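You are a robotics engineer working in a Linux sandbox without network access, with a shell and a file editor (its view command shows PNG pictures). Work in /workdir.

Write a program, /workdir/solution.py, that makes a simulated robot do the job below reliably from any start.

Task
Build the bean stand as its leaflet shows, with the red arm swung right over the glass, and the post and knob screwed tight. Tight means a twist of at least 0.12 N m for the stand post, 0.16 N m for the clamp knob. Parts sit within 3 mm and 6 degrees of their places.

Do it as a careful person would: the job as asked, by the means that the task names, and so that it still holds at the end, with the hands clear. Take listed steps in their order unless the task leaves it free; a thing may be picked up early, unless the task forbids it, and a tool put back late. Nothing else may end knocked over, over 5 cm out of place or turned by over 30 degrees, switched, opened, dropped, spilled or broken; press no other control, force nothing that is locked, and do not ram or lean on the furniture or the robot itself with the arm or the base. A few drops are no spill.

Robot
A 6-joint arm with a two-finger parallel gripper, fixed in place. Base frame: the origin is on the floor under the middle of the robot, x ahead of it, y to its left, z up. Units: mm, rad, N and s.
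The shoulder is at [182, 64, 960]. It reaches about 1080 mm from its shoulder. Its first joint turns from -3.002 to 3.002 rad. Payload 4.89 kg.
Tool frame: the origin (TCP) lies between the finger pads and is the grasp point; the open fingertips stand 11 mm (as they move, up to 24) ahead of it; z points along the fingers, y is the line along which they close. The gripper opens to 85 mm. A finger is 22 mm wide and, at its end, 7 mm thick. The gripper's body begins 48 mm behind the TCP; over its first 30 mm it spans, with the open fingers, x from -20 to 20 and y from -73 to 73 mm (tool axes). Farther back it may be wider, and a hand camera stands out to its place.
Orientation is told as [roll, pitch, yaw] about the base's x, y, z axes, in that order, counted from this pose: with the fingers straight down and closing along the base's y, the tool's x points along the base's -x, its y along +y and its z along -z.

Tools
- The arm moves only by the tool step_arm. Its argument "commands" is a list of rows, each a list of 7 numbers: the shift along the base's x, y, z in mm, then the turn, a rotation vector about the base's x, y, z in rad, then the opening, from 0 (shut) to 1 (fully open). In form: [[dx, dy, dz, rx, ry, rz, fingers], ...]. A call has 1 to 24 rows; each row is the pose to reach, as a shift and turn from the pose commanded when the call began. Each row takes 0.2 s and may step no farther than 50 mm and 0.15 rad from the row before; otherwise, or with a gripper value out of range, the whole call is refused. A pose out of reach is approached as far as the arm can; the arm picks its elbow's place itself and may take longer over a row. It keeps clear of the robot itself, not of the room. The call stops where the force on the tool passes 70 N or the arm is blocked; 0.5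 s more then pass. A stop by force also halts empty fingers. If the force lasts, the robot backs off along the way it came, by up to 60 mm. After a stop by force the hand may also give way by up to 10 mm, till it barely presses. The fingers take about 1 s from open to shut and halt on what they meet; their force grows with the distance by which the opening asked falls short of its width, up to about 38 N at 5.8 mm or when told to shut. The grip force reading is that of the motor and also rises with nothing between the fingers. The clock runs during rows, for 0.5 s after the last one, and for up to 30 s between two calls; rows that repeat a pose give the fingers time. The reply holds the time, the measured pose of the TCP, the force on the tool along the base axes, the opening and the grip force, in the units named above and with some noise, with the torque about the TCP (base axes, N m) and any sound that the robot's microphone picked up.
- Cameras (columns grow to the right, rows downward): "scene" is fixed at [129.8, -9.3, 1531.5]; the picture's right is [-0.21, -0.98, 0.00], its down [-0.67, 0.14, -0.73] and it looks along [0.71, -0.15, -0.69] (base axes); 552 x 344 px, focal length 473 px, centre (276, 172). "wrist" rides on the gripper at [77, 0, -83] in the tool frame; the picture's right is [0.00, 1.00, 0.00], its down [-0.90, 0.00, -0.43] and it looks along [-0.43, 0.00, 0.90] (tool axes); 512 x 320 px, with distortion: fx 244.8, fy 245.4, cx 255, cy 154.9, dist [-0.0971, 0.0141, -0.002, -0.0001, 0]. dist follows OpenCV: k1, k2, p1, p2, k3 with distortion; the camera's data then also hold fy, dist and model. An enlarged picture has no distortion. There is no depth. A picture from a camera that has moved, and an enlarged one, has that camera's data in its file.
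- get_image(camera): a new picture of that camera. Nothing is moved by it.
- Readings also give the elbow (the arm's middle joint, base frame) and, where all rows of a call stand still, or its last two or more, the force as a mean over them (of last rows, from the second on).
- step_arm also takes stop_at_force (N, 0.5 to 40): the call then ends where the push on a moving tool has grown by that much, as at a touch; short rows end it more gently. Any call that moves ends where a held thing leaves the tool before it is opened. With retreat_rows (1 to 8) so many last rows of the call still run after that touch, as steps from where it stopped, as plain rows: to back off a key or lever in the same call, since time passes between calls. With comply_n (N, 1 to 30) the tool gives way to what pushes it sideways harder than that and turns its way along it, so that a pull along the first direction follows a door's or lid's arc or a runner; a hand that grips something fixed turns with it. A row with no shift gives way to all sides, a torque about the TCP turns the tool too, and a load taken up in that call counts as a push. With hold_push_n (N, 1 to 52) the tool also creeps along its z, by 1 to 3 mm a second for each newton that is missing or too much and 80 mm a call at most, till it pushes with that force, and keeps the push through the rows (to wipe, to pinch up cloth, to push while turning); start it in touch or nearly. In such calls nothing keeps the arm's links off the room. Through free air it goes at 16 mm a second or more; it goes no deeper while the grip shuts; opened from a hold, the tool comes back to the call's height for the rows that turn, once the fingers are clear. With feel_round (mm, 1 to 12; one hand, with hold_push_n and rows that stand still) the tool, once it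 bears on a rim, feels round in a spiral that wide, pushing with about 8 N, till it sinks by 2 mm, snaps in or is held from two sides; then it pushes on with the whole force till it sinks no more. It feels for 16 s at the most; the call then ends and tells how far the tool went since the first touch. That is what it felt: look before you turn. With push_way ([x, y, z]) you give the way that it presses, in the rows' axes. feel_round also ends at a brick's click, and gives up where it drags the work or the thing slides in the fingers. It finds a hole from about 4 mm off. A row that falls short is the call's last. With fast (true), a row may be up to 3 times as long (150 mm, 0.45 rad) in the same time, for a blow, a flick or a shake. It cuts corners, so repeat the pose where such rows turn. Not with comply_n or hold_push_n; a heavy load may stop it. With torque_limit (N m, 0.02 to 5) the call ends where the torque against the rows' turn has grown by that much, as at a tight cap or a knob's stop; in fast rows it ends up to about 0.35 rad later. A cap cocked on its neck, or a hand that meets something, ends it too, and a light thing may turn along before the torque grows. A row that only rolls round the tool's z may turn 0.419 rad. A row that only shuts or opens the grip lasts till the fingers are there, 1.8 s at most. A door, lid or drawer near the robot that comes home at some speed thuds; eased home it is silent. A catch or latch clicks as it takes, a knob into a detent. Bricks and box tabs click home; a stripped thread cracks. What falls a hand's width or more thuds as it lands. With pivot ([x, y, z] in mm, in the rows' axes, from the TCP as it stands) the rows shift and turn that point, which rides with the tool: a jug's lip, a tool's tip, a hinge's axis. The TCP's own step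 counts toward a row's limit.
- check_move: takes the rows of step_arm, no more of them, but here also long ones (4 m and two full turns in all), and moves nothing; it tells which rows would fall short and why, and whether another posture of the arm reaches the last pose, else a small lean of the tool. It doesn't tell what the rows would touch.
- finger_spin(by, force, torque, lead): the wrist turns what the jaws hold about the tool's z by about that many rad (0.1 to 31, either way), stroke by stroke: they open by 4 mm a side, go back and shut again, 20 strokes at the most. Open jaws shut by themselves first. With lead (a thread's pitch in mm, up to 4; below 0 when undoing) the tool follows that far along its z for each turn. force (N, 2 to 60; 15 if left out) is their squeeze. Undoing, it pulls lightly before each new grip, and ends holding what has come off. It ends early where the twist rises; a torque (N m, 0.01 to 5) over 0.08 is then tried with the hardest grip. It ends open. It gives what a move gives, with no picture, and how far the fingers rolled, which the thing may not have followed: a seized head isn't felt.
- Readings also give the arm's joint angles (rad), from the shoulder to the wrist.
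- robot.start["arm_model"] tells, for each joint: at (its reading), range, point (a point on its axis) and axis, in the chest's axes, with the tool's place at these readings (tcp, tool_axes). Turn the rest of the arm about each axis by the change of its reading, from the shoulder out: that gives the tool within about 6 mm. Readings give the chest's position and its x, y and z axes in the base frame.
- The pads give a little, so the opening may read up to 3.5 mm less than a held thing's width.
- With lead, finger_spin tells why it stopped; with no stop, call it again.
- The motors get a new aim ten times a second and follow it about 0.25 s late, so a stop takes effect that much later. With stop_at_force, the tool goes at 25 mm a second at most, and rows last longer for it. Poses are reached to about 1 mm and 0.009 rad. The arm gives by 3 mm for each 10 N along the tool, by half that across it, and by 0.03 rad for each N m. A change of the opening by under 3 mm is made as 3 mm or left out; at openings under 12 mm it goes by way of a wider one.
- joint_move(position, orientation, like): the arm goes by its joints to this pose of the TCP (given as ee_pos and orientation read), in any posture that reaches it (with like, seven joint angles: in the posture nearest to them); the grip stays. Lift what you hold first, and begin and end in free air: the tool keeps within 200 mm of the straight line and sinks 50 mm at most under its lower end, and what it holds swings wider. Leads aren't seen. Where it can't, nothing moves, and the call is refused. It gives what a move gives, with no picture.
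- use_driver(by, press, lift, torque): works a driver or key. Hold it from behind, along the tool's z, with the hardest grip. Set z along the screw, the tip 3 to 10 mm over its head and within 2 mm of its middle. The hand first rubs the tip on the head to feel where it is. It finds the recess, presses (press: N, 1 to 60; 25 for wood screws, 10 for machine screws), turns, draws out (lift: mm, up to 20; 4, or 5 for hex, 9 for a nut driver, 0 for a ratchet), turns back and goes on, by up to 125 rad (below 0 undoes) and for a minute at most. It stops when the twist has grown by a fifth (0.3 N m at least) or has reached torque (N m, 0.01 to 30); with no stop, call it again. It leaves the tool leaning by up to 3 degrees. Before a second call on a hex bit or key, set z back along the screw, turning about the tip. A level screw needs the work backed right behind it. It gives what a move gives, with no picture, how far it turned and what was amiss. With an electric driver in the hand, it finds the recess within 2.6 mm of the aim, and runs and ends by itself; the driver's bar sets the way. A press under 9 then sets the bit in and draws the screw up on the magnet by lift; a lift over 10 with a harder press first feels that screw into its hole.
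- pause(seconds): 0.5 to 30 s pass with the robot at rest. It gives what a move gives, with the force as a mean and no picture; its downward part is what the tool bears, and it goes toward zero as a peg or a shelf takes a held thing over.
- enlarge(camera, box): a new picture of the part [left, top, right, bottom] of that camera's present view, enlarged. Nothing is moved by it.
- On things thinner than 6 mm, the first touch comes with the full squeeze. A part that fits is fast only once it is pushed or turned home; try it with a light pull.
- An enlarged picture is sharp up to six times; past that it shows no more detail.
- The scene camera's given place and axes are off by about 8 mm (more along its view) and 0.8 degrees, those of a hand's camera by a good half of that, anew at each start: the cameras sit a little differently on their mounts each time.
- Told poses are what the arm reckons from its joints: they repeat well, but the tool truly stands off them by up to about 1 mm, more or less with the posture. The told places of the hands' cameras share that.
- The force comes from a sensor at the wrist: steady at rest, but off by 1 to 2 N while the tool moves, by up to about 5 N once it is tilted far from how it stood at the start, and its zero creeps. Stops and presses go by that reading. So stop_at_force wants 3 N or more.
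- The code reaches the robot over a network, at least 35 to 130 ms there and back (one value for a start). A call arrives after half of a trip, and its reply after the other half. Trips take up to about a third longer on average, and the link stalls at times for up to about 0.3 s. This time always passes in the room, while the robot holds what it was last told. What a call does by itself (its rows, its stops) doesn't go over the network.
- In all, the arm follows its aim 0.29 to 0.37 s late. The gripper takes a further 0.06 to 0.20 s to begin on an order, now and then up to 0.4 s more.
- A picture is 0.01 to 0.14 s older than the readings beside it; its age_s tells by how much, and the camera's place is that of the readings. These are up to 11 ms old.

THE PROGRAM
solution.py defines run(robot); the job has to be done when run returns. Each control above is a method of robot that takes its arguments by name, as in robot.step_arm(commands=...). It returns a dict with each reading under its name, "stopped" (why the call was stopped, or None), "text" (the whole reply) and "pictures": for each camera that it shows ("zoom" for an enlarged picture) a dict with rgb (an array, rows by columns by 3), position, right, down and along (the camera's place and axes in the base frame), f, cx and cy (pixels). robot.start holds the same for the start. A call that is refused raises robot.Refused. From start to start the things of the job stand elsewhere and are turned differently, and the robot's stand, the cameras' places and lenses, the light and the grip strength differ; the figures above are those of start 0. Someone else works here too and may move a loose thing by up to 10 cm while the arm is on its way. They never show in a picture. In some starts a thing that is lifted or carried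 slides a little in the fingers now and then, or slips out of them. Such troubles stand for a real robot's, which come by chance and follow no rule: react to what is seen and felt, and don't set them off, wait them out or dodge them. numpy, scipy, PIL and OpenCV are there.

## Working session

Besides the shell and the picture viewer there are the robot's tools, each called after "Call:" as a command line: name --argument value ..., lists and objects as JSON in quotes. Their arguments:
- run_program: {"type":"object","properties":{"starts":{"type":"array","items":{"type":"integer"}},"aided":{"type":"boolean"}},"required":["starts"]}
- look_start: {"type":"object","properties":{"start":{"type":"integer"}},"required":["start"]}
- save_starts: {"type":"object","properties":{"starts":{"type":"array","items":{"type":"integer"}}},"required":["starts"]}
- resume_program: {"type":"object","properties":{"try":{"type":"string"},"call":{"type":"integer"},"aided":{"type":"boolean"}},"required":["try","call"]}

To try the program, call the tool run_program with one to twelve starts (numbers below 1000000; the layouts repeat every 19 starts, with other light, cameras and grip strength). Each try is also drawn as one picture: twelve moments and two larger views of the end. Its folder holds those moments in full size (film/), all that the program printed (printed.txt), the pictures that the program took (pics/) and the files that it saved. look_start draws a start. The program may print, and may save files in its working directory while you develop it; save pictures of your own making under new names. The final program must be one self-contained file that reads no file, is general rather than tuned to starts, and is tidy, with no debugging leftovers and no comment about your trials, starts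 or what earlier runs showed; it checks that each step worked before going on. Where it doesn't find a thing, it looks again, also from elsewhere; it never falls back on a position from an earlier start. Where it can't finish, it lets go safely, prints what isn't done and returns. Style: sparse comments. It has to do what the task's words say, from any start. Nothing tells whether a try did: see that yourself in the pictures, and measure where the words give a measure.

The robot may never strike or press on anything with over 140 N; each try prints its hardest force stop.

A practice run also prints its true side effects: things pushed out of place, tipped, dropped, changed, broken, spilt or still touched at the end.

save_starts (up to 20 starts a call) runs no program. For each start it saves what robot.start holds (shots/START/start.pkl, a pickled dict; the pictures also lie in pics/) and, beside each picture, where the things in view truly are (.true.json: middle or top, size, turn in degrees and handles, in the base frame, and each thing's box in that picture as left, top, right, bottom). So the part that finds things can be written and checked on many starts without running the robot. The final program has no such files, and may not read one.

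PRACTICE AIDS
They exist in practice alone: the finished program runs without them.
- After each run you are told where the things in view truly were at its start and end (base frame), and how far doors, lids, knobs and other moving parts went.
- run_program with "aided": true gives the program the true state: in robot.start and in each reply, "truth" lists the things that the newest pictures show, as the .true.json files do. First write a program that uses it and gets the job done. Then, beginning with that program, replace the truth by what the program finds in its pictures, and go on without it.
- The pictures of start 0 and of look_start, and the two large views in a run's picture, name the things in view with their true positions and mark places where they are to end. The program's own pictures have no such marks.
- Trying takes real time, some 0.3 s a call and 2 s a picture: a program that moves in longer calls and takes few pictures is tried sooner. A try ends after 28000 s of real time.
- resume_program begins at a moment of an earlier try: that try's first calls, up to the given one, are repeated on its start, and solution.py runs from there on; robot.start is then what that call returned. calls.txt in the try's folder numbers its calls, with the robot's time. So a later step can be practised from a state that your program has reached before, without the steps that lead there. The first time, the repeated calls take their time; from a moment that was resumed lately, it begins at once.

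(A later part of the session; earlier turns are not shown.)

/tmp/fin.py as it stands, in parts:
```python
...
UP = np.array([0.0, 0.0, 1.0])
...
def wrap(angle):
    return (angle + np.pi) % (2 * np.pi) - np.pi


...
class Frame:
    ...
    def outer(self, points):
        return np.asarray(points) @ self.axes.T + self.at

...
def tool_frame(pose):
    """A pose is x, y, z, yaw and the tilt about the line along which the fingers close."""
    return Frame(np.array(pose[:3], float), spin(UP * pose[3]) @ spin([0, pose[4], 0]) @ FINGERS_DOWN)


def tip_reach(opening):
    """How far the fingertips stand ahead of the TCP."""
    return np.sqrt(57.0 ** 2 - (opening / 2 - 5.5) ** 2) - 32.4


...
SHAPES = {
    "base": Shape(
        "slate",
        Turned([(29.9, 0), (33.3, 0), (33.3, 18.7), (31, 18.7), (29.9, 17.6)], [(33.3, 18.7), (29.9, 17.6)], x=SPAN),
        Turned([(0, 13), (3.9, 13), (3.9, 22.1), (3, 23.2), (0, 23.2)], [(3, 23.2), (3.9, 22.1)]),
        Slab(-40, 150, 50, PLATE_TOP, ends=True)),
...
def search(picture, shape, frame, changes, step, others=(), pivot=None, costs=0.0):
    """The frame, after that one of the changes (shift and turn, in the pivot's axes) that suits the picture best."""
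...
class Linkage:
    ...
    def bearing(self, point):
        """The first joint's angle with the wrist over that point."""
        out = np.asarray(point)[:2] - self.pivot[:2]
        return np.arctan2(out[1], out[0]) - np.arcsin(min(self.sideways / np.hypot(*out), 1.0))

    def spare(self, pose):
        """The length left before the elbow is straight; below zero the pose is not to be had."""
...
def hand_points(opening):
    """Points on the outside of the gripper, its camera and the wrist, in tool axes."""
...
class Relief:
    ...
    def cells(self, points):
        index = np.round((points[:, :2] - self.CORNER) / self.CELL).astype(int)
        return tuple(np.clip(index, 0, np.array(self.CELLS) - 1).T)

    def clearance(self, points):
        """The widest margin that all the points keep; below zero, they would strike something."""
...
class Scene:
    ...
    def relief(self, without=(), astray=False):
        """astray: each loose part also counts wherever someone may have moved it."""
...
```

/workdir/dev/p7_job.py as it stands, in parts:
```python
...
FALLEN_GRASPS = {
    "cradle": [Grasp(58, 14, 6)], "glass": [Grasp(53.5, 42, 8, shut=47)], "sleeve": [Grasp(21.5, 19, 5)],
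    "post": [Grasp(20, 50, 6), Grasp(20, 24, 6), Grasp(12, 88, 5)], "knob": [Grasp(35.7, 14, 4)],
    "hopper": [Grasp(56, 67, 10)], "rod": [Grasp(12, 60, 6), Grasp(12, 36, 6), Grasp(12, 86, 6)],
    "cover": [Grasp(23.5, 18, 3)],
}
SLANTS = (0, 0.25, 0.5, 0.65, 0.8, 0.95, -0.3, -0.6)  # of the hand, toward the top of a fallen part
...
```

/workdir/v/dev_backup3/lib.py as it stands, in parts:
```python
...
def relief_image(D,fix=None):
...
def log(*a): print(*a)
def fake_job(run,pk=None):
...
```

View /workdir/runs/046_start73/film.png

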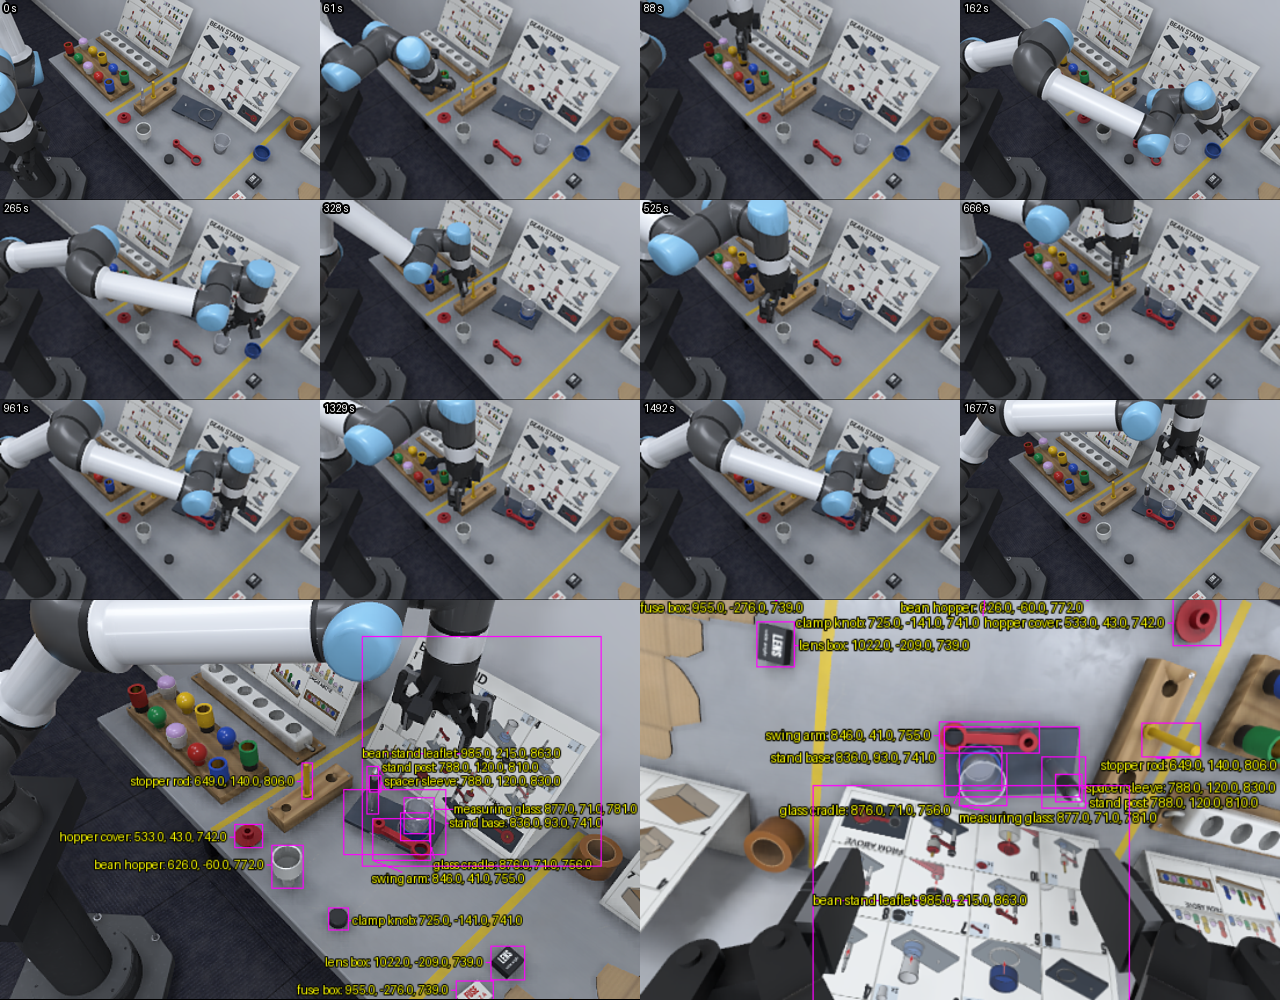

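View /workdir/runs/046_start74/film.png

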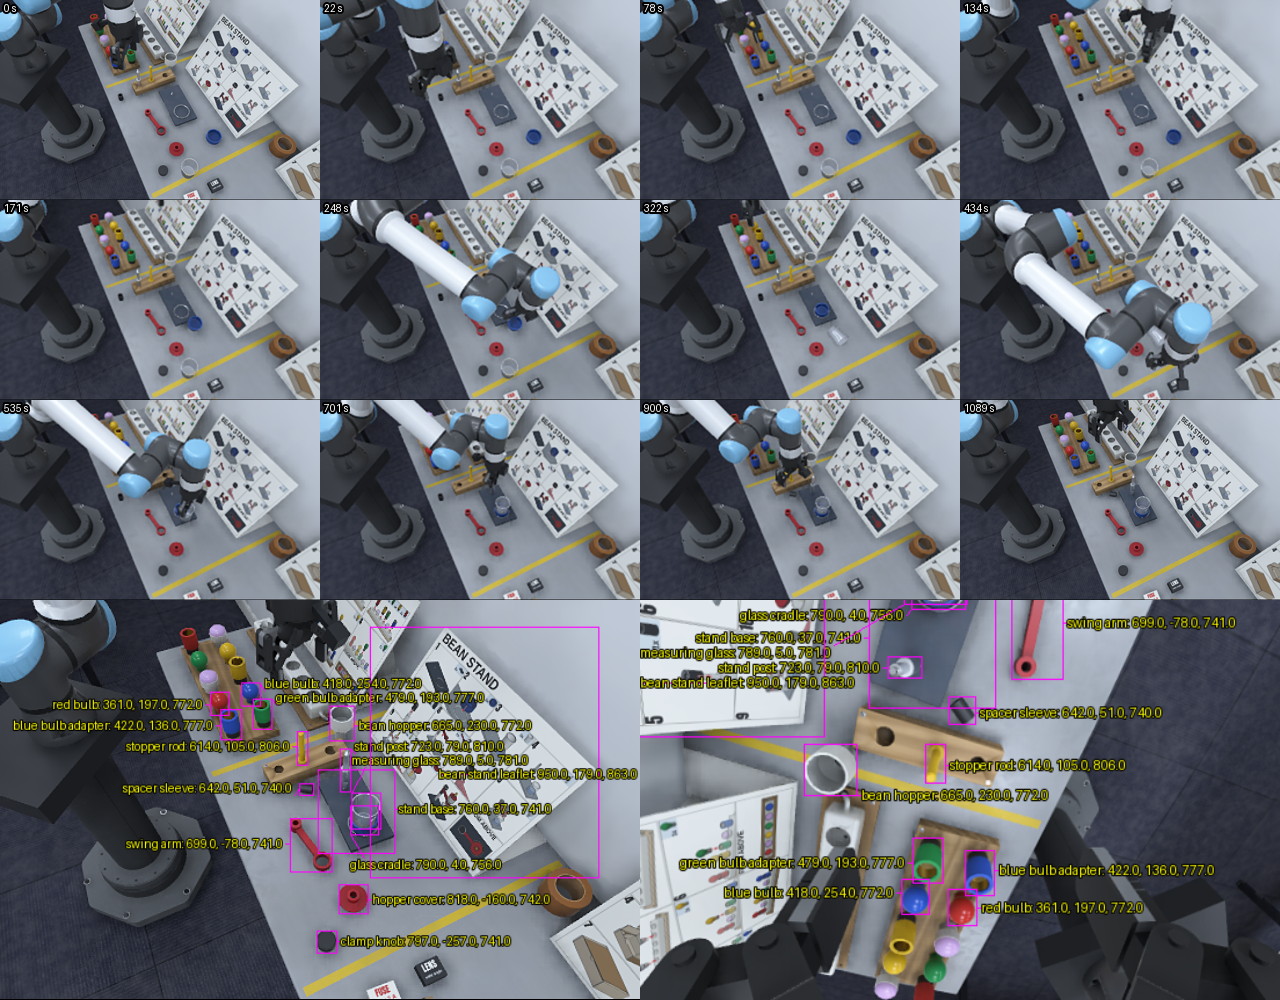

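View /workdir/runs/046_start75/film.png

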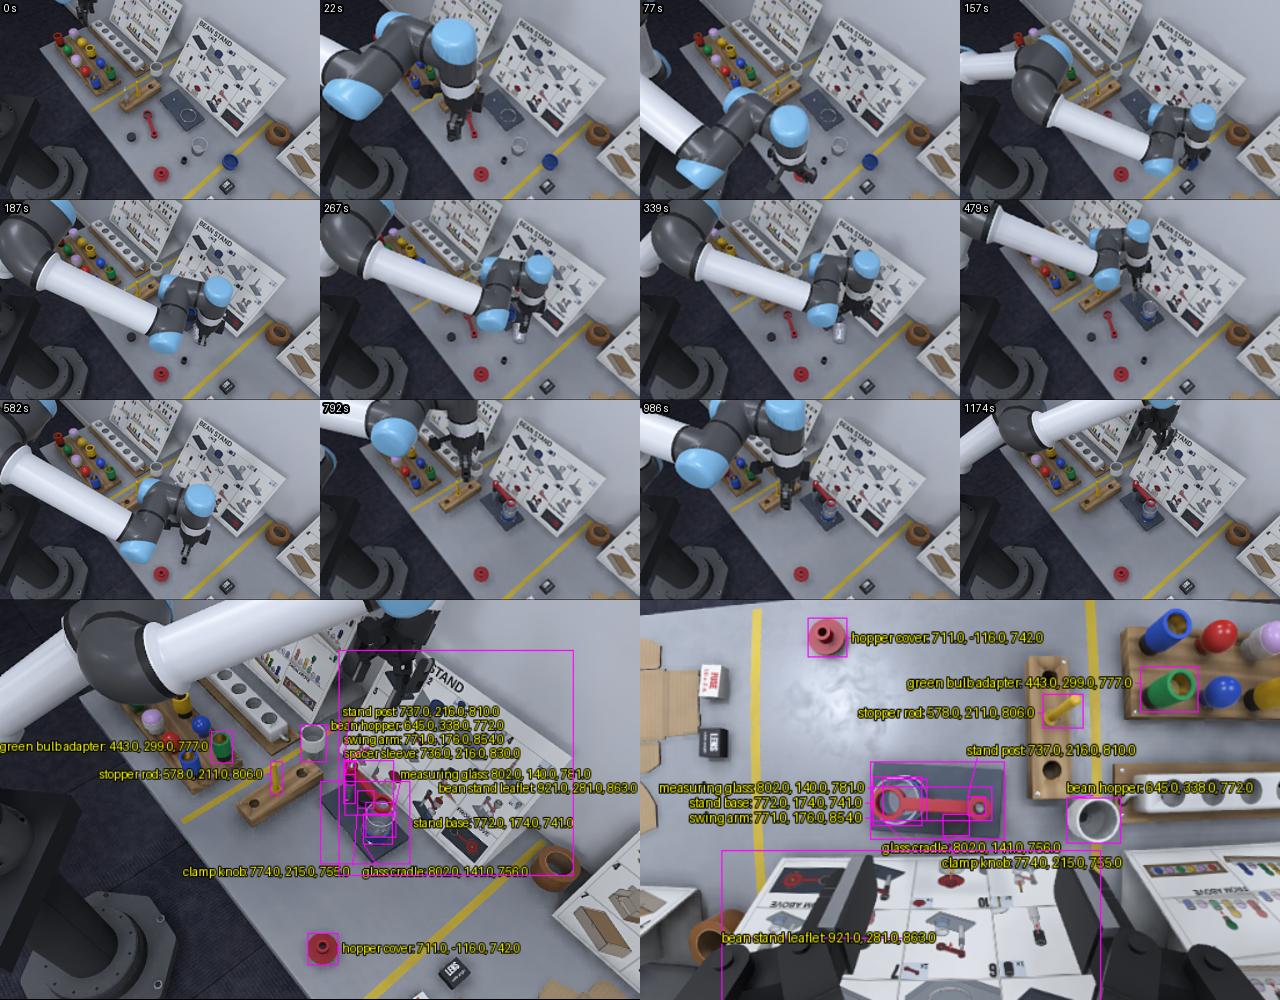

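View /workdir/runs/046_start76/film.png

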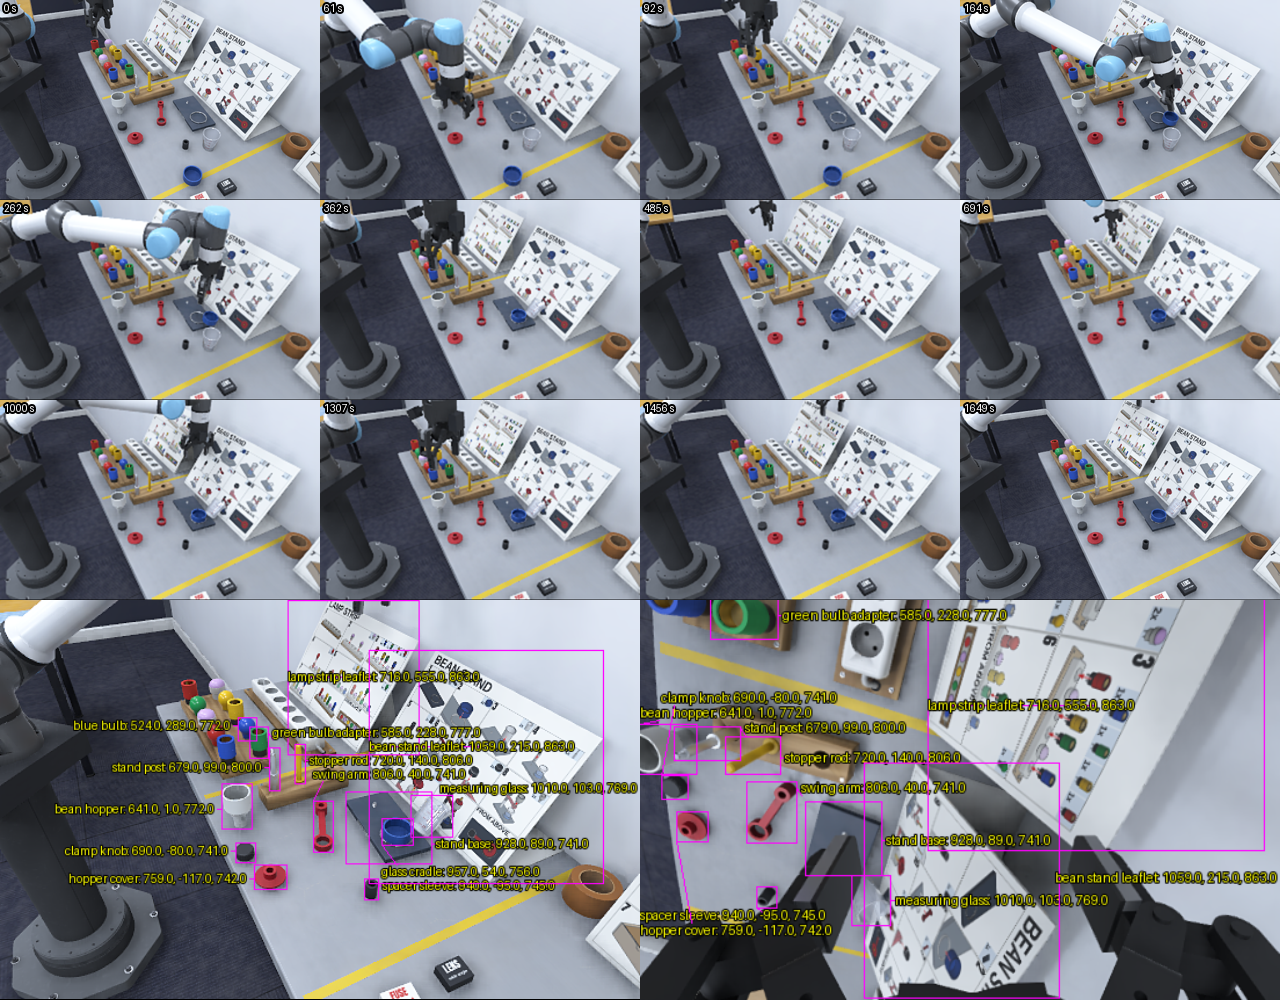

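```bash
cd /workdir; cat dev/p4_find.py; cat dev/notes.py dev/t27.py; ls runs/046_start73 | grep -v jpg | tr '\n' ' '; grep -A6 "DROPPED arm" runs/046_start73/log.txt | cut -c1-400; grep -E "relocate arm|nothing" runs/046_start73/log.txt | cut -c1-420 | head
```

```text
# ---------------------------------------------------------------- finding the parts

# Ranges of lightness, red over green and blue over green, as logarithms against the bench's colour.
PAINTS = {
    "red": [(-1.3, 0.2), (0.5, 2.0), (-0.2, 0.35)],
    "blue": [(-1.4, 0.0), (-0.6, -0.12), (0.33, 1.3)],
    "yellow": [(-1.2, 0.2), (0.05, 0.33), (-2.2, -0.7)],
    "slate": [(-1.1, -0.3), (-0.2, -0.04), (0.06, 0.3)],
    "black": [(-3.0, -0.4), (-0.08, 0.06), (-0.06, 0.1)],
    "pale": [(-0.35, 0.6), (-0.08, 0.06), (-0.06, 0.1)],
    "white": [(-0.7, 0.8), (-0.08, 0.08), (-0.1, 0.08)],
    "steel": [(-0.6, 0.8), (-0.08, 0.2), (-0.3, 0.08)],
}


def paint_matches(picture, uv, white, paints):
    """For each paint, how well, from 0 to 1, these pixels suit it."""
    red, green, blue = np.moveaxis(np.log(picture.colours(uv) / white + 0.05), -1, 0)
    values = (red + green + blue) / 3, red - green, blue - green
    heed = 1 if picture.heed is None else picture.colours(uv, picture.heed)
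    for paint in paints:
        miss = sum((np.maximum(np.maximum(low - value, value - high), 0) / give) ** 2
                   for value, (low, high), give in zip(values, PAINTS[paint], (0.15, 0.06, 0.06)))
        yield heed / (1 + miss)


class Overview:
    """Pictures laid over one another level by level, as if seen from straight above.

    Its layers: the edges that run in each of several ways, the paints, upright edges, and the weights.
    """

    CELL, LEVEL, WAYS, BORDER = 2.0, 4.0, 8, 80
    ONE, ZERO = 120, 64  # how the layers' values are kept as bytes
    WALLS, WEIGHT = -2, -1

    def __init__(self, pictures, bench, white, low, high):
        self.bench, self.low = bench, np.array(low, float)
        self.size = np.ceil((high - self.low) / self.CELL).astype(int)
        ticks = [np.arange(count + 2 * self.BORDER) for count in self.size]
        self.cells = combinations(*ticks).reshape(len(ticks[0]), -1, 2).astype(np.float32)
        self.sheets = [self.flatten(picture, white) for picture in pictures]
        self.layers, self.weights = {}, {}

    def flatten(self, picture, white):
        """The picture's layers as cast on the bench."""
        eye = picture.lens.at
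        grain = (eye[2] - self.bench) / 280
        ticks = np.arange(-100, 101) * 4 * grain
        ground = combinations(eye[0] + ticks, eye[1] + ticks, self.bench).reshape(len(ticks), -1, 3)
        weight = picture.shows(ground) * np.maximum(unit(eye - ground)[..., 2] - 0.5, 0) * 2 / grain
        column, row, columns, rows = cv2.boundingRect((weight > 0).astype(np.uint8))

        def finer(values):
            return cv2.resize(values[row:row + rows, column:column + columns].astype(np.float32), None, fx=4, fy=4)

        uv = finer(picture.pixels(ground))
        flat = picture.colours(uv)
        light = cv2.blur(flat.mean(2), (9, 9))[..., None] + 60
        dx, dy = (cv2.Sobel(flat, -1, *way, scale=0.125) / light for way in ((0, 1), (1, 0)))
        xx, xy, yy = (dx * dx).sum(2), (dx * dy).sum(2), (dy * dy).sum(2)

        def edges(x, y):
            along = ((yy - xx) * (x * x - y * y) - 4 * xy * x * y) / (xx + yy + 0.03 ** 2)
            return cv2.GaussianBlur(np.maximum(along, 0).astype(np.float32), (0, 0), 1.0)

        ways = [edges(*heading(way * np.pi / self.WAYS)[:2]) for way in range(self.WAYS)]
        clutter = cv2.GaussianBlur(np.mean(ways, axis=0), (0, 0), 6)
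        walls = edges(*np.moveaxis(unit(finer(ground - eye)[..., :2]), -1, 0))
        layers = [*(way - clutter for way in ways), *paint_matches(picture, uv, white, PAINTS), walls - clutter, 1]
        weight = cv2.erode(finer(weight), np.ones((7, 7)))
        layers = [np.clip(layer * weight * self.ONE + self.ZERO + 0.5, 0, 255).astype(np.uint8) for layer in layers]
        return eye, ground[row, column, :2] - 1.5 * grain, grain, layers

    def overlay(self, level, index, radius=0):
        """With a radius: the lesser of the values that far to the left and right, as each picture sees it."""
        total = np.full(self.cells.shape[:2], -self.ZERO * len(self.sheets), np.int16)
        for eye, corner, grain, layers in self.sheets:
            spread = (eye[2] - self.bench) / max(eye[2] - self.bench - level * self.LEVEL, 20)
            foot = (eye[:2] - self.low) / self.CELL + self.BORDER
            scale = self.CELL * spread / grain
            x, y = (eye[:2] - corner) / grain - foot * scale
            sheet = cv2.warpAffine(layers[index], np.array([[scale, 0, y], [0, scale, x]]), self.cells.shape[1::-1],
                                   flags=cv2.INTER_LINEAR | cv2.WARP_INVERSE_MAP, borderValue=self.ZERO)
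            if radius:
                side = unit(self.cells - foot.astype(np.float32)) * np.float32([1, -1]) * (radius / self.CELL)
                sheet = np.minimum(*(cv2.remap(sheet, self.cells[..., ::-1] + way, None, cv2.INTER_LINEAR,
                                               borderValue=self.ZERO) for way in (side, -side)))
            total += sheet
        return total

    def layer(self, level, index, radius=0):
        if level not in self.weights:
            self.weights[level] = self.overlay(level, self.WEIGHT) + self.ONE // 10
        if (level, index, radius) not in self.layers:
            mean = self.overlay(level, index, radius) * np.float32(self.ONE) / self.weights[level]
            self.layers[level, index, radius] = np.clip(np.rint(mean), -127, 127).astype(np.int8)
        return self.layers[level, index, radius]

    def gather(self, points, kinds):
        """The mean over these points of their layers, for every place to which they could be shifted."""
        cells = np.round(points / [self.CELL, self.CELL, self.LEVEL]).astype(int) + [self.BORDER, self.BORDER, 0]
        total = np.zeros(self.size, np.int16)
        for (x, y, level), kind in zip(cells, kinds):
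            total += self.layer(level, *kind)[x:x + self.size[0], y:y + self.size[1]]
        return total / np.float32(self.ONE * len(points))

    def likely_frames(self, shape, rest, taken, count):
        """The places, away from the points taken, at which a part that rests so suits the pictures best."""
        eye = rest.inner(UP * 3000 + [30, 20, 0])
        points, tangents = shape.edges(eye)
        chosen = np.linspace(0, len(points) - 1, 70).astype(int)
        points, tangents = rest.outer(points[chosen]), tangents[chosen] @ rest.axes.T
        spots = rest.outer(shape.spots[~shape.hides(shape.spots, eye)][::2])
        paint = [(self.WAYS + list(PAINTS).index(shape.paint),)] * len(spots)
        standing = shape.round and abs(rest.axes[2, 2]) > 0.99
        walls = 0
        if standing and shape.height > 60:
            heights = np.linspace(0.3, 0.85, 4) * shape.height
            radii = [int(round(apart(shape.skin[np.abs(shape.skin[:, 2] - h) < 2], UP).max())) for h in heights]
            walls = self.gather(rest.outer(np.outer(heights, UP)), [(self.WALLS, r) for r in radii])
        best, turn = np.zeros(self.size), np.zeros(self.size)
        for yaw in [0.0] if standing else np.arange(72) * np.pi / 36:
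            ways = np.round((np.arctan2(tangents[:, 1], tangents[:, 0]) + yaw) / np.pi * self.WAYS).astype(int)
            turned = upright([0, 0, 0], yaw)
            edges = self.gather(turned.outer(points), zip(ways % self.WAYS))
            score = (edges + walls) * self.gather(turned.outer(spots), paint)
            turn[score > best] = yaw
            best = np.maximum(best, score)
        peaks = np.argwhere((best == ndimage.maximum_filter(best, 11)) & (best > 0.02))
        frames, least = [], 0
        for peak in peaks[np.argsort(-best[tuple(peaks.T)])]:
            if len(frames) == count or best[tuple(peak)] < least:
                break
            frame = upright([*(self.low + peak * self.CELL), self.bench], turn[tuple(peak)]) @ rest
            if np.mean(taken.query(frame.outer(shape.spots))[0] < 4) < 0.2:
                frames.append(frame)
                least = least or 0.5 * best[tuple(peak)]
        return frames


def edge_merit(picture, uv, normals, blur):
    """For each set of pixels, by how much more the picture's edges run with the part's than across them."""
    along, across = (edge_support(picture, uv, way, blur).mean(1) for way in (normals, normals[:, ::-1] * [1, -1]))
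    return along - across


def scour(pictures, shape, rest, place, reach):
    """The frames, within reach of that place, at which a part that rests so suits the pictures best."""
    ticks = np.arange(-reach, reach + 1, 2.5)
    shifts, found = combinations(ticks, ticks, 0), []
    count = 1 if shape.round and abs(rest.axes[2, 2]) > 0.99 else int(0.8 * shape.length)
    for yaw in np.arange(count) * 2 * np.pi / count:
        frame = upright(place, yaw) @ rest
        frame.at[:2] += (place - frame.outer(shape.middle))[:2]
        score = np.zeros(len(shifts))
        for picture in pictures:
            points, _, normals = outline(picture, shape, frame)
            few = slice(None, None, len(points) // 100 + 1)
            if len(points) > 20:
                uv = picture.pixels(frame.outer(points[few]) + shifts[:, None])
                score += edge_merit(picture, uv, normals[few], 1.2 * picture.scale(place))
        found.append((score.max(), Frame(frame.at + shifts[score.argmax()], frame.axes)))
    frames = []
    for _, frame in sorted(found, key=lambda option: -option[0]):
        if all(np.trace(frame.axes.T @ other.axes) < 2.7 for other in frames):
            frames.append(frame)
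    return frames[:3]


def judge(pictures, shape, frame, white, others=(), reach=4.0, lift=0.0):
    """How well, from 0 to 1, the best pictures bear out a part near that frame, and where they have it."""
    worth = [p.shows(frame.outer(shape.spots)).mean() ** 2 * p.scale(frame.at) for p in pictures]
    views = []
    for picture in [pictures[i] for i in np.argsort(worth)[::-1][:5] if worth[i] > 0.4 * max(worth)]:
        points, _, normals = outline(picture, shape, frame, others)
        spots = frame.outer(shape.spots[~shape.hides(shape.spots, frame.inner(picture.lens.at))])
        spots = spots[picture.shows(spots)]
        few = np.flatnonzero(points[:, 2] >= shape.sunk * stands(frame))[::len(points) // 150 + 1]
        if len(few) > 20 and len(spots) > 5:
            paint, = paint_matches(picture, picture.pixels(spots), white, [shape.paint])
            views.append((picture, points[few], normals[few], paint.mean()))
    if not views:
        return 0.0, frame
    for step in (reach / 2, reach / 5):
        ticks = np.arange(-2, 3) * step
        turns = [0] if shape.round and abs(frame.axes[2, 2]) > 0.99 else ticks / shape.length * 1.5
        changes = combinations(ticks, ticks, np.unique(ticks[::2] * lift / reach), 0, 0, turns)
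        middle = Frame(frame.outer(shape.middle))
        score = 0
        for picture, points, normals, paint in views:
            points = middle.inner(frame.outer(points)) @ spin(changes[:, 3:]).transpose(0, 2, 1) + changes[:, None, :3]
            uv = picture.pixels(middle.outer(points))
            score = score + edge_merit(picture, uv, normals, 0.6 * step * picture.scale(frame.at)) * paint / len(views)
        frame = moved(middle, changes[score.argmax()]) @ middle.inverse() @ frame
    return float(score.max()), frame


def stereo_points(left, right, contrast):
    """Points on whatever two pictures, taken side by side, both show with at least that contrast."""
    baseline = right.lens.at - left.lens.at
    down = unit(np.cross(left.lens.axes[:, 2] + right.lens.axes[:, 2], baseline))
    axes = np.array([unit(baseline), down, np.cross(unit(baseline), down)])
    focal, most = left.focal[0], 160
    rays = combinations(np.arange(-170, 170), np.arange(-300 - most, 300), focal).reshape(340, -1, 3)
    rays = rays[..., [1, 0, 2]] / focal @ axes
    gain = 160 / np.percentile(left.rgb, 80)
    views = [np.clip(p.colours(p.pixels(p.lens.at + 300 * rays), p.rgb) * gain, 0, 255).astype(np.uint8)
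             for p in (left, right)]
    matcher = cv2.StereoSGBM_create(0, most, 5, P1=600, P2=2400, disp12MaxDiff=1, uniquenessRatio=10,
                                    speckleWindowSize=80, speckleRange=1)
    shift = matcher.compute(*views)[::2, ::2] / 16
    texture = cv2.blur(np.abs(cv2.Sobel(views[0], cv2.CV_32F, 1, 0, scale=0.125)).max(2), (3, 3))[::2, ::2]
    near = (shift > 12) & (texture >= contrast)
    points = left.lens.at + rays[::2, ::2][near] * (focal * np.linalg.norm(baseline) / shift[near])[:, None]
    return points[left.shows(points, 4) & right.shows(points, 4)]


def surfaces(rows, known, contrast):
    """The points on which two or more pairs of pictures agree, but for those on the known points."""
    clouds = []
    for left, right in (pair for row in rows for pair in zip(row, row[1:])):
        points = stereo_points(left, right, contrast)
        for picture in (left, right):
            points = points[cKDTree(picture.pixels(known)).query(picture.pixels(points), distance_upper_bound=5)[0] > 5]
        clouds.append(np.unique(np.round(points / 3), axis=0) * 3)
    points = np.vstack(clouds)
    votes = sum(cKDTree(cloud).query(points, distance_upper_bound=6)[0] < 6 for cloud in clouds)
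    return points[votes > 1]


def bench_look(points, pictures):
    """The height and the colour of the largest level surface."""
    counts, heights = np.histogram(points[:, 2], np.arange(300.5, 1100, 3))
    level = points[np.abs(points[:, 2] - heights[np.convolve(counts, [1, 2, 1], "same").argmax()] - 1.5) < 8][::20]
    colours = np.vstack([p.colours(p.pixels(level)[None])[0][p.shows(level)] for p in pictures])
    return float(np.mean(level[:, 2])), np.median(colours, axis=0)


def slope_beyond(points):
    """More points up the plane on which these lie: a leaning leaflet rises past what the pictures show of it."""
    chosen = points
    for _ in range(3):
        normal = np.linalg.eigh(np.cov(chosen.T))[1][:, 0]
        off = np.abs((points - chosen.mean(0)) @ normal)
        chosen = points[off <= max(np.percentile(off, 70), 25)]
    uphill = unit(UP - normal * normal[2])
    return np.vstack([chosen + uphill * distance for distance in np.arange(20, 260, 20)])
import sys,glob,cv2,numpy as np
d=sys.argv[1]; ids=[]
for a in sys.argv[2:]:
    ids+=list(range(int(a.split('-')[0]),int(a.split('-')[-1])+1))
f=[x for i in ids for x in glob.glob(f'/workdir/runs/{d}/n{i:03d}_*.jpg')]
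n=2 if len(f)<=4 else 3 if len(f)<=12 else 4
w={2:640,3:512,4:400}[n]
ims=[cv2.resize(cv2.imread(x),(w,w*5//8),interpolation=cv2.INTER_AREA) for x in f]
while len(ims)%n: ims.append(ims[0]*0)
cv2.imwrite('/workdir/v/a.png',np.vstack([np.hstack(ims[j:j+n]) for j in range(0,len(ims),n)]))
exec(open('/workdir/dev/lib.py').read())
log=keep_close=lambda *a:None
def note(*a): pass
for f in sorted(glob.glob('/workdir/runs/*/close*.pkl'))[int(sys.argv[1])::2]:
    D=pickle.load(open(f,'rb')); name=D['name']; shape=SHAPES[name]
    J=Scene.__new__(Scene); J.mount=Mount(); J.mount.error=D['error']; J.white=D['white']; J.bench=D['bench']; J.held=None; J.done=[]
    J.frames={n:Frame(*v) for n,v in D['known'].items()}
    pictures=[Picture(d,J.mount,b) for d,b in D['pictures']]; it=iter(pictures)
    J.viewpoints=lambda m:[np.array([0,0,0,2.0*k,0]) for k in range(len(pictures))]; J.travel=lambda p:None; J.close_up=lambda *a:next(it)
    t0=time.time()
    try: c,frame=J.look_closely(name,Frame(*D['frames'][0]))
    except Trouble as e: print(f,e); continue
    if frame:
        t=D['truth'][0][0] if D.get('truth') else None
        print(f[14:-4],name,'cover %.2f'%c,'lean %.0f'%np.degrees(leaning(frame)),'off',None if t is None else round(float(np.linalg.norm(t-frame.outer(shape.middle)))),'%.1fs'%(time.time()-t0),flush=True)
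again10.pkl again11.pkl again12.pkl again13.pkl again14.pkl again15.pkl again16.pkl again17.pkl again18.pkl again19.pkl again20.pkl again21.pkl again22.pkl again3.pkl again4.pkl again5.pkl again6.pkl again7.pkl again8.pkl again9.pkl calls.txt close002.pkl close026.pkl close035.pkl film film.png log.txt pics printed.txt solution.py survey2.pkl texts.txt DROPPED arm from [801.1   68.65 901.12] []
RETRY Dropped('the part slipped out of the fingers') 624.5 [843.43  42.09 929.79  -0.55   0.  ] 
  find base [0.38 0.37 0.17 0.17] [788.93 118.39 730.67]
  find hopper [0.76] [626.7  -59.9  730.46]
  find cover [0.67] [533.9   43.3  730.46]
  find knob [0.71] [ 723.9  -140.7   730.46]
  find rod [0.51 0.51 0.17] [649.1  140.1  754.46]
  relocate arm [(0.43, array([920.,  47., 755.]), 0), (0.31, array([943.,  24., 741.]), 0), (0.31, array([944.,  14., 741.]), 0), (0.28, array([930., -20., 741.]), 0), (0.27, array([937.,  40., 741.]), 0), (0.24, array([852.,  -4., 741.]), 0), (0.15, array([922.,  47., 755.]), 0), (0.11, array([427., 212., 741.]), 0)] []
  nothing there
  nothing there
  nothing there
  nothing there
  nothing there
  relocate arm [(0.52, array([945.,  38., 741.]), 0), (0.5, array([948.,  32., 741.]), 0), (0.42, array([937.,  46., 741.]), 0), (0.31, array([860.,  -5., 741.]), 0), (0.31, array([878., -27., 741.]), 0), (0.09, array([944.,   8., 741.]), 0), (0.07, array([945.,  21., 741.]), 0), (0.05, array([849.,   3., 741.]), 0)] []
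  nothing there
  nothing there
  nothing there
```

```bash
cd /workdir; python3 - <<'EOF'
import glob,re
n=0
for d in sorted(glob.glob('runs/*')):
    try: L=open(d+'/log.txt').read().splitlines()
    except: continue
    try: P=open(d+'/printed.txt').read()
    except: P=''
    n+=1
    for i,l in enumerate(L):
        if 'left the tool' in l and l.startswith('STOP'):
            g=[x for x in L[:i] if x.startswith('gripped')]
            b=[x for x in L[:i] if 'measure base' in x]
            m=[x for x in L[:i] if g and 'measure '+g[-1].split()[1] in x]
            print(d[5:], g[-1].split()[1] if g else '?', re.search(r'\[.*?\]',l).group(), 'from', re.findall(r'\[.*?\]',m[-1])[1] if m else '', 'post', re.findall(r'\[.*?\]',b[-1])[1] if b else '', 'BUILT' if 'built' in P else 'not built')
print(n)
EOF
cat dev/lib.py; grep -E "relocate glass" runs/046_start76/log.txt | head -2 | cut -c1-500; ls runs/046_start7[456]/*.pkl | tr '\n' ' ' | sed 's#runs/046_start##g'
```

```text
024_start22 cover [714.0, -82.1, 921.8] from [ 770.02 -267.05  731.38] post [725.89  74.47 731.29] not built
030_start28 cradle [920.1, -178.6, 838.5] from [ 931.73 -219.08  728.62] post  not built
031_start39 cover [719.0, -36.7, 900.6] from [ 782.84 -161.59  730.61] post [765.94 149.61 730.12] BUILT
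040_start61 hopper [539.6, 17.2, 966.2] from [505.19  15.05 730.01] post [745.75 100.15 728.95] BUILT
040_start64 cover [1012.2, -9.4, 1001.4] from [1033.42  -10.23  730.16] post [822.7  189.91 729.98] BUILT
045_start72 cover [754.4, -100.9, 1007.7] from [ 669.23 -175.88  731.01] post [775.29  97.13 730.72] BUILT
046_start73 sleeve [757.0, 237.9, 938.7] from [739.46 265.72 730.79] post [788.48 120.56 730.67] not built
75
import glob,pickle,sys,time,re,traceback
import numpy as np
np.set_printoptions(precision=2,suppress=True,linewidth=200)
for _f in sorted(glob.glob('/workdir/dev/p[0-9]_*.py')): exec(compile(open(_f).read(),_f,'exec'))
NAMES={'stand base':'base','glass cradle':'cradle','measuring glass':'glass','spacer sleeve':'sleeve','swing arm':'arm','bean hopper':'hopper','stopper rod':'rod','hopper cover':'cover','stand post':'post','clamp knob':'knob'}
def true_frames(T):
    out={}
    for n,k in NAMES.items():
        if n not in T: continue
        t=T[n]; yaw=np.radians(t['yaw']); p=np.array([*t['centre'][:2],t['foot_top_z'][0]])
        if k=='base': p=p-55*heading(yaw)
        if k=='arm': p=p-53*heading(yaw)
        out[k]=upright(p,yaw)
    return out
def draw(pic,shape,frame,s=2,col=(0,255,0),im=None,others=()):
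    if im is None: im=cv2.resize((255*(pic.rgb/255)**0.8).astype('u1'),None,fx=s,fy=s,interpolation=cv2.INTER_CUBIC)
    p,uv,n=outline(pic,shape,frame,others)
    for u in uv: cv2.circle(im,tuple(np.round(((u+.5)*s-.5)*16).astype(int)),16,col,-1,cv2.LINE_AA,4)
    return im
def grid(ims,n,fn,size=None):
    size=size or ims[0].shape[1::-1]
    ims=[cv2.resize(x,size,interpolation=cv2.INTER_AREA) for x in ims]
    while len(ims)%n: ims.append(ims[0]*0)
    cv2.imwrite(fn,np.vstack([np.hstack(ims[j:j+n]) for j in range(0,len(ims),n)])[...,::-1])
import json,os
def saved(run,mount,opening=85):
    out=[]
    for f in sorted(glob.glob(f'/workdir/runs/{run}/pics/*_zoom.json')+glob.glob(f'/workdir/runs/{run}/pics/*_wrist.json')):
        d=json.load(open(f)); d['rgb']=cv2.imread(f[:-4]+'png')[...,::-1]; out.append(Picture(d,mount,opening)); out[-1].file=os.path.basename(f)
    return out
def noted(run,i,m,opening):
    P=[p for p in saved(run,m,opening) if 'zoom' in p.file]
    ref=cv2.resize(cv2.imread(glob.glob(f'/workdir/runs/{run}/n{i:03d}_*.jpg')[0]),(64,40),interpolation=cv2.INTER_AREA)[...,::-1].astype(float)
    return min(P,key=lambda p:np.abs(cv2.resize(255*(p.rgb/255)**.8,(64,40),interpolation=cv2.INTER_AREA)-ref).mean())
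def mount_of(run):
    for fn in ('log.txt','printed.txt'):
        if os.path.exists(f'/workdir/runs/{run}/{fn}'):
            for l in open(f'/workdir/runs/{run}/{fn}'):
                if l.startswith('calibrated'):
                    v=[float(x) for x in re.findall(r'-?\d+\.\d*',l)[:6]]; m=Mount(); m.error=np.r_[v[:3],np.radians(v[3:])]; return m
def surveys():
    out={}
    for f in sorted(glob.glob('/workdir/runs/*/survey.pkl')):
        s=int(f.split('start')[1].split('/')[0]); out[s]=f
    return dict(sorted(out.items()))
def load_survey(f,calibrated=False):
    D=pickle.load(open(f,'rb')); run=f.split('/')[-2]
    m=(mount_of(run) if calibrated else None) or Mount()
    T={}
    for t in D['T']: T.setdefault(t['name'],t)
    return [[Picture(p,m) for p in pair] for pair in D['pairs']],true_frames(T),T,D['pivot']
def surveys2():
    out={}
    for f in sorted(glob.glob('/workdir/runs/*/survey2.pkl')): out[int(f.split('start')[1].split('/')[0])]=f
    return dict(sorted(out.items()))
def load2(f):
    D=pickle.load(open(f,'rb')); m=Mount(); m.error=D['error']
    D['rows']=[[Picture(p,m,hand_blocks(85)) for p in r] for r in D['rows']]; D['T']=D['T'] if isinstance(D['T'],dict) else {t['name']:t for t in D['T']}; D['true']=true_frames(D['T']); D['frames']={n:Frame(*v) for n,v in D['frames'].items()}
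    return D
def relief_image(D,fix=None):
    fix=D['fixtures'] if fix is None else fix
    H=np.zeros((400,500),np.float32); c=np.clip(((fix[:,:2]-[400,-450])/2).astype(int),0,[399,499]); np.maximum.at(H,tuple(c.T),fix[:,2]-D['bench'])
    H=cv2.dilate(H,np.ones((2,2)))
    im=cv2.applyColorMap(np.clip(H*2,0,255).astype('u1'),cv2.COLORMAP_TURBO)[...,::-1].copy(); im[H==0]=0
    for n,f in D['frames'].items():
        c=np.clip(((f.outer(SHAPES[n].skin)[:,:2]-[400,-450])/2).astype(int),0,[399,499]); im[tuple(c.T)]=im[tuple(c.T)]//2+110
    return im[::-1,::-1]

def log(*a): print(*a)
def fake_job(run,pk=None):
    pk=pk or sorted(glob.glob(f'/workdir/runs/{run}/again*.pkl'),key=os.path.getmtime)[-1]
    D=load2(pk if '/' in pk else f'/workdir/runs/{run}/{pk}.pkl')
    class R: start=pickle.load(open('/workdir/shots/0/start.pkl','rb'))
    J=Job(R); J.linkage.pivot=D['pivot']; J.frames=D['frames']; J.done=D['done']; J.bench=D['bench']; J.white=D['white']; J.fixtures=D['fixtures']; J.mount.error=D['error']
    A=load2(f'/workdir/runs/{run}/survey2.pkl')
    places=np.array([f.at[:2] for f in A['frames'].values()])
    spots=combinations(*(np.arange(low, high, 20) for low, high in zip(places.min(0), places.max(0))), J.bench)
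    J.free_spots=spots[Delaunay(places).find_simplex(spots[:, :2]) >= 0]
    return J,D
  relocate glass [(0.74, array([1018.,  115.,  756.]), 85), (0.48, array([1002.,  118.,  756.]), 85), (0.47, array([878., 298., 756.]), 85), (0.4, array([1098., -210.,  763.]), 180), (0.36, array([993., 113., 763.]), 0), (0.36, array([1019.,   92.,  756.]), 85), (0.35, array([360., 243., 756.]), 85), (0.28, array([391., 214., 756.]), 85)] []
  relocate glass [(0.5, array([884., 308., 756.]), 85), (0.41, array([1097., -209.,  763.]), 180), (0.39, array([359., 248., 756.]), 85), (0.35, array([713., 221., 756.]), 85), (0.34, array([697., 205., 756.]), 85), (0.3, array([437., 550., 763.]), 0), (0.27, array([686., -84., 763.]), 180), (0.24, array([615., 470., 756.]), 85)] []
74/again10.pkl 74/again11.pkl 74/again12.pkl 74/again13.pkl 74/again14.pkl 74/again3.pkl 74/again4.pkl 74/again5.pkl 74/again6.pkl 74/again7.pkl 74/again8.pkl 74/again9.pkl 74/close002.pkl 74/close012.pkl 74/close013.pkl 74/close014.pkl 74/close015.pkl 74/close016.pkl 74/close017.pkl 74/close018.pkl 74/close019.pkl 74/close038.pkl 74/close039.pkl 74/close040.pkl 74/close041.pkl 74/survey2.pkl 75/again10.pkl 75/again11.pkl 75/again12.pkl 75/again13.pkl 75/again14.pkl 75/again3.pkl 75/again4.pkl 75/again5.pkl 75/again6.pkl 75/again7.pkl 75/again8.pkl 75/again9.pkl 75/close008.pkl 75/close009.pkl 75/close010.pkl 75/close011.pkl 75/close012.pkl 75/close013.pkl 75/close032.pkl 75/close048.pkl 75/close050.pkl 75/close052.pkl 75/close053.pkl 75/survey2.pkl 76/again10.pkl 76/again11.pkl 76/again12.pkl 76/again13.pkl 76/again14.pkl 76/again15.pkl 76/again16.pkl 76/again17.pkl 76/again18.pkl 76/again3.pkl 76/again4.pkl 76/again5.pkl 76/again6.pkl 76/again7.pkl 76/again8.pkl 76/again9.pkl 76/close002.pkl 76/close011.pkl 76/close012.pkl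 76/close013.pkl 76/close014.pkl 76/close015.pkl 76/close016.pkl 76/close017.pkl 76/close018.pkl 76/close019.pkl 76/close020.pkl 76/close021.pkl 76/close022.pkl 76/close023.pkl 76/close024.pkl 76/close025.pkl 76/close026.pkl 76/close027.pkl 76/close028.pkl 76/close029.pkl 76/close030.pkl 76/close031.pkl 76/close032.pkl 76/close033.pkl 76/close034.pkl 76/close035.pkl 76/close036.pkl 76/close037.pkl 76/close038.pkl 76/close039.pkl 76/close040.pkl 76/close041.pkl 76/close042.pkl 76/close043.pkl 76/close044.pkl 76/close045.pkl 76/close046.pkl 76/close047.pkl 76/close048.pkl 76/close049.pkl 76/close050.pkl 76/survey2.pkl 
```

```bash
cd /workdir; python3 dev/notes.py 046_start76 12 16 24 34
```

```text
(no output)
```

View /workdir/v/a.png

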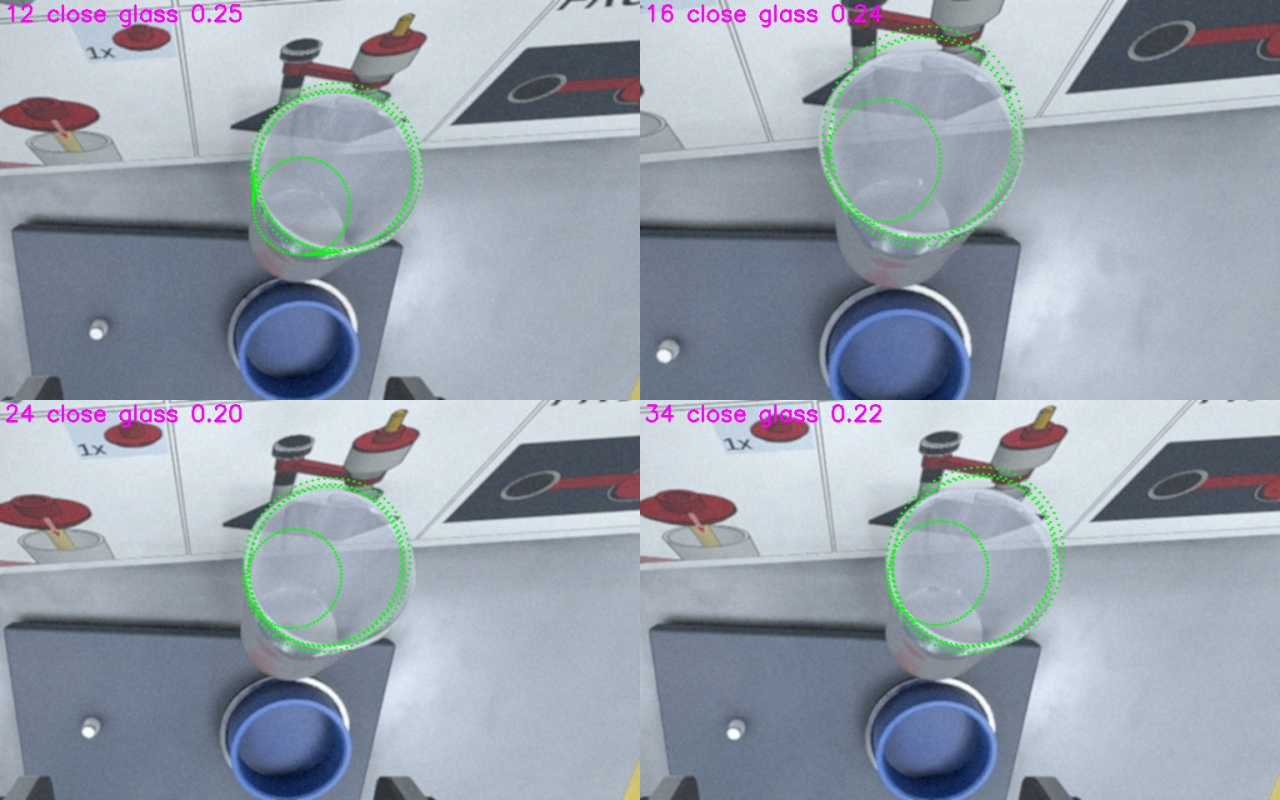

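```bash
cd /workdir; cat > dev/t29.py <<'EOF'
exec(open('/workdir/dev/lib.py').read())
J,D=fake_job('046_start74')
name='sleeve'; print(J.frames[name].outer(SHAPES[name].middle), J.frames[name].axes[:,2])
im=np.ascontiguousarray(relief_image(D)); 
c=(np.array([642,51])-[400,-450])/2; r,cc=int(399-c[0]),int(499-c[1])
cv2.imwrite('/workdir/v/a.png',cv2.resize(im[r-60:r+60,cc-80:cc+80],None,fx=6,fy=6,interpolation=cv2.INTER_NEAREST)[...,::-1])
shape=SHAPES[name]; relief=J.relief([name]); frame=J.frames[name]
for play in (22,10,5):
  for grasp in FALLEN_GRASPS[name]:
    contact=frame.outer(UP*grasp.tips); pts=hand_points(grasp.width+play); toward=np.arctan2(frame.axes[1,2],frame.axes[0,2]); bearing=J.linkage.bearing(contact)
    for side in (1,-1):
        out=[]
        for slant in SLANTS:
            floor=frame.outer(shape.skin)[:,2].min()
            depth = min(grasp.depth, (contact[2] - floor - 2 - 11 * abs(np.sin(slant))) / np.cos(slant))
            pose = np.array([0, 0, 0, bearing + wrap(toward + np.pi * (side < 0) - bearing), side * slant])
            pose[:3] = contact - tool_frame(pose).outer(UP * (tip_reach(grasp.width) - depth))
            w=tool_frame(pose).outer(pts); bad=w[:,2]<relief.grown[0][relief.cells(w)]
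            out.append((slant,relief.clearance(w),round(J.linkage.spare(pose)),int(bad.sum()),pts[bad].mean(0).round().tolist() if bad.any() else ''))
        print(play,side,out)
EOF
python3 dev/t29.py
```

```text
[642.17  51.08 740.89] [-0.99 -0.15 -0.01]
22 1 [(0, -1, 347, 58, [-1.0, -42.0, -30.0]), (0.25, -1, 413, 44, [-3.0, -41.0, -10.0]), (0.5, -1, 467, 52, [4.0, -42.0, -13.0]), (0.65, -1, -1, 43, [4.0, -36.0, -2.0]), (0.8, -1, -1, 32, [0.0, -31.0, 4.0]), (0.95, -1, -1, 57, [-8.0, -29.0, -15.0]), (-0.3, -1, 263, 35, [17.0, -24.0, -32.0]), (-0.6, -1, 179, 18, [-4.0, -28.0, 0.0])]
22 -1 [(0, -1, 347, 52, [12.0, 45.0, -23.0]), (0.25, -1, 413, 44, [3.0, 41.0, -10.0]), (0.5, -1, 467, 52, [-4.0, 42.0, -13.0]), (0.65, -1, -1, 43, [-4.0, 36.0, -2.0]), (0.8, -1, -1, 32, [-0.0, 31.0, 4.0]), (0.95, -1, -1, 93, [44.0, 18.0, -44.0]), (-0.3, -1, 263, 37, [-19.0, 24.0, -35.0]), (-0.6, -1, 179, 31, [-14.0, 22.0, -37.0])]
10 1 [(0, -1, 347, 48, [-1.0, -42.0, -40.0]), (0.25, -1, 413, 41, [-4.0, -38.0, -16.0]), (0.5, -1, 467, 48, [3.0, -38.0, -16.0]), (0.65, -1, -1, 33, [-0.0, -30.0, -3.0]), (0.8, -1, -1, 38, [-6.0, -24.0, -4.0]), (0.95, -1, -1, 58, [-9.0, -25.0, -16.0]), (-0.3, -1, 263, 27, [23.0, -21.0, -46.0]), (-0.6, -1, 179, 11, [-3.0, -24.0, -6.0])]
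10 -1 [(0, -1, 347, 42, [14.0, 46.0, -33.0]), (0.25, -1, 413, 41, [4.0, 38.0, -16.0]), (0.5, -1, 467, 48, [-3.0, 38.0, -16.0]), (0.65, -1, -1, 33, [0.0, 30.0, -3.0]), (0.8, -1, -1, 38, [6.0, 24.0, -4.0]), (0.95, -1, -1, 94, [44.0, 16.0, -45.0]), (-0.3, -1, 263, 29, [-25.0, 22.0, -49.0]), (-0.6, -1, 179, 24, [-20.0, 19.0, -51.0])]
5 1 [(0, -1, 347, 40, [1.0, -41.0, -42.0]), (0.25, -1, 413, 32, [-5.0, -37.0, -18.0]), (0.5, -1, 467, 40, [1.0, -33.0, -14.0]), (0.65, -1, -1, 30, [-1.0, -27.0, -3.0]), (0.8, -1, -1, 39, [-5.0, -21.0, -4.0]), (0.95, -1, -1, 69, [-10.0, -21.0, -19.0]), (-0.3, -1, 263, 23, [28.0, -20.0, -57.0]), (-0.6, -1, 179, 9, [-3.0, -22.0, -11.0])]
5 -1 [(0, -1, 347, 34, [14.0, 45.0, -34.0]), (0.25, -1, 413, 32, [5.0, 37.0, -18.0]), (0.5, -1, 467, 40, [-1.0, 33.0, -14.0]), (0.65, -1, -1, 30, [1.0, 27.0, -3.0]), (0.8, -1, -1, 39, [5.0, 21.0, -4.0]), (0.95, -1, -1, 105, [42.0, 13.0, -44.0]), (-0.3, -1, 263, 25, [-30.0, 20.0, -59.0]), (-0.6, -1, 179, 22, [-22.0, 17.0, -57.0])]
```

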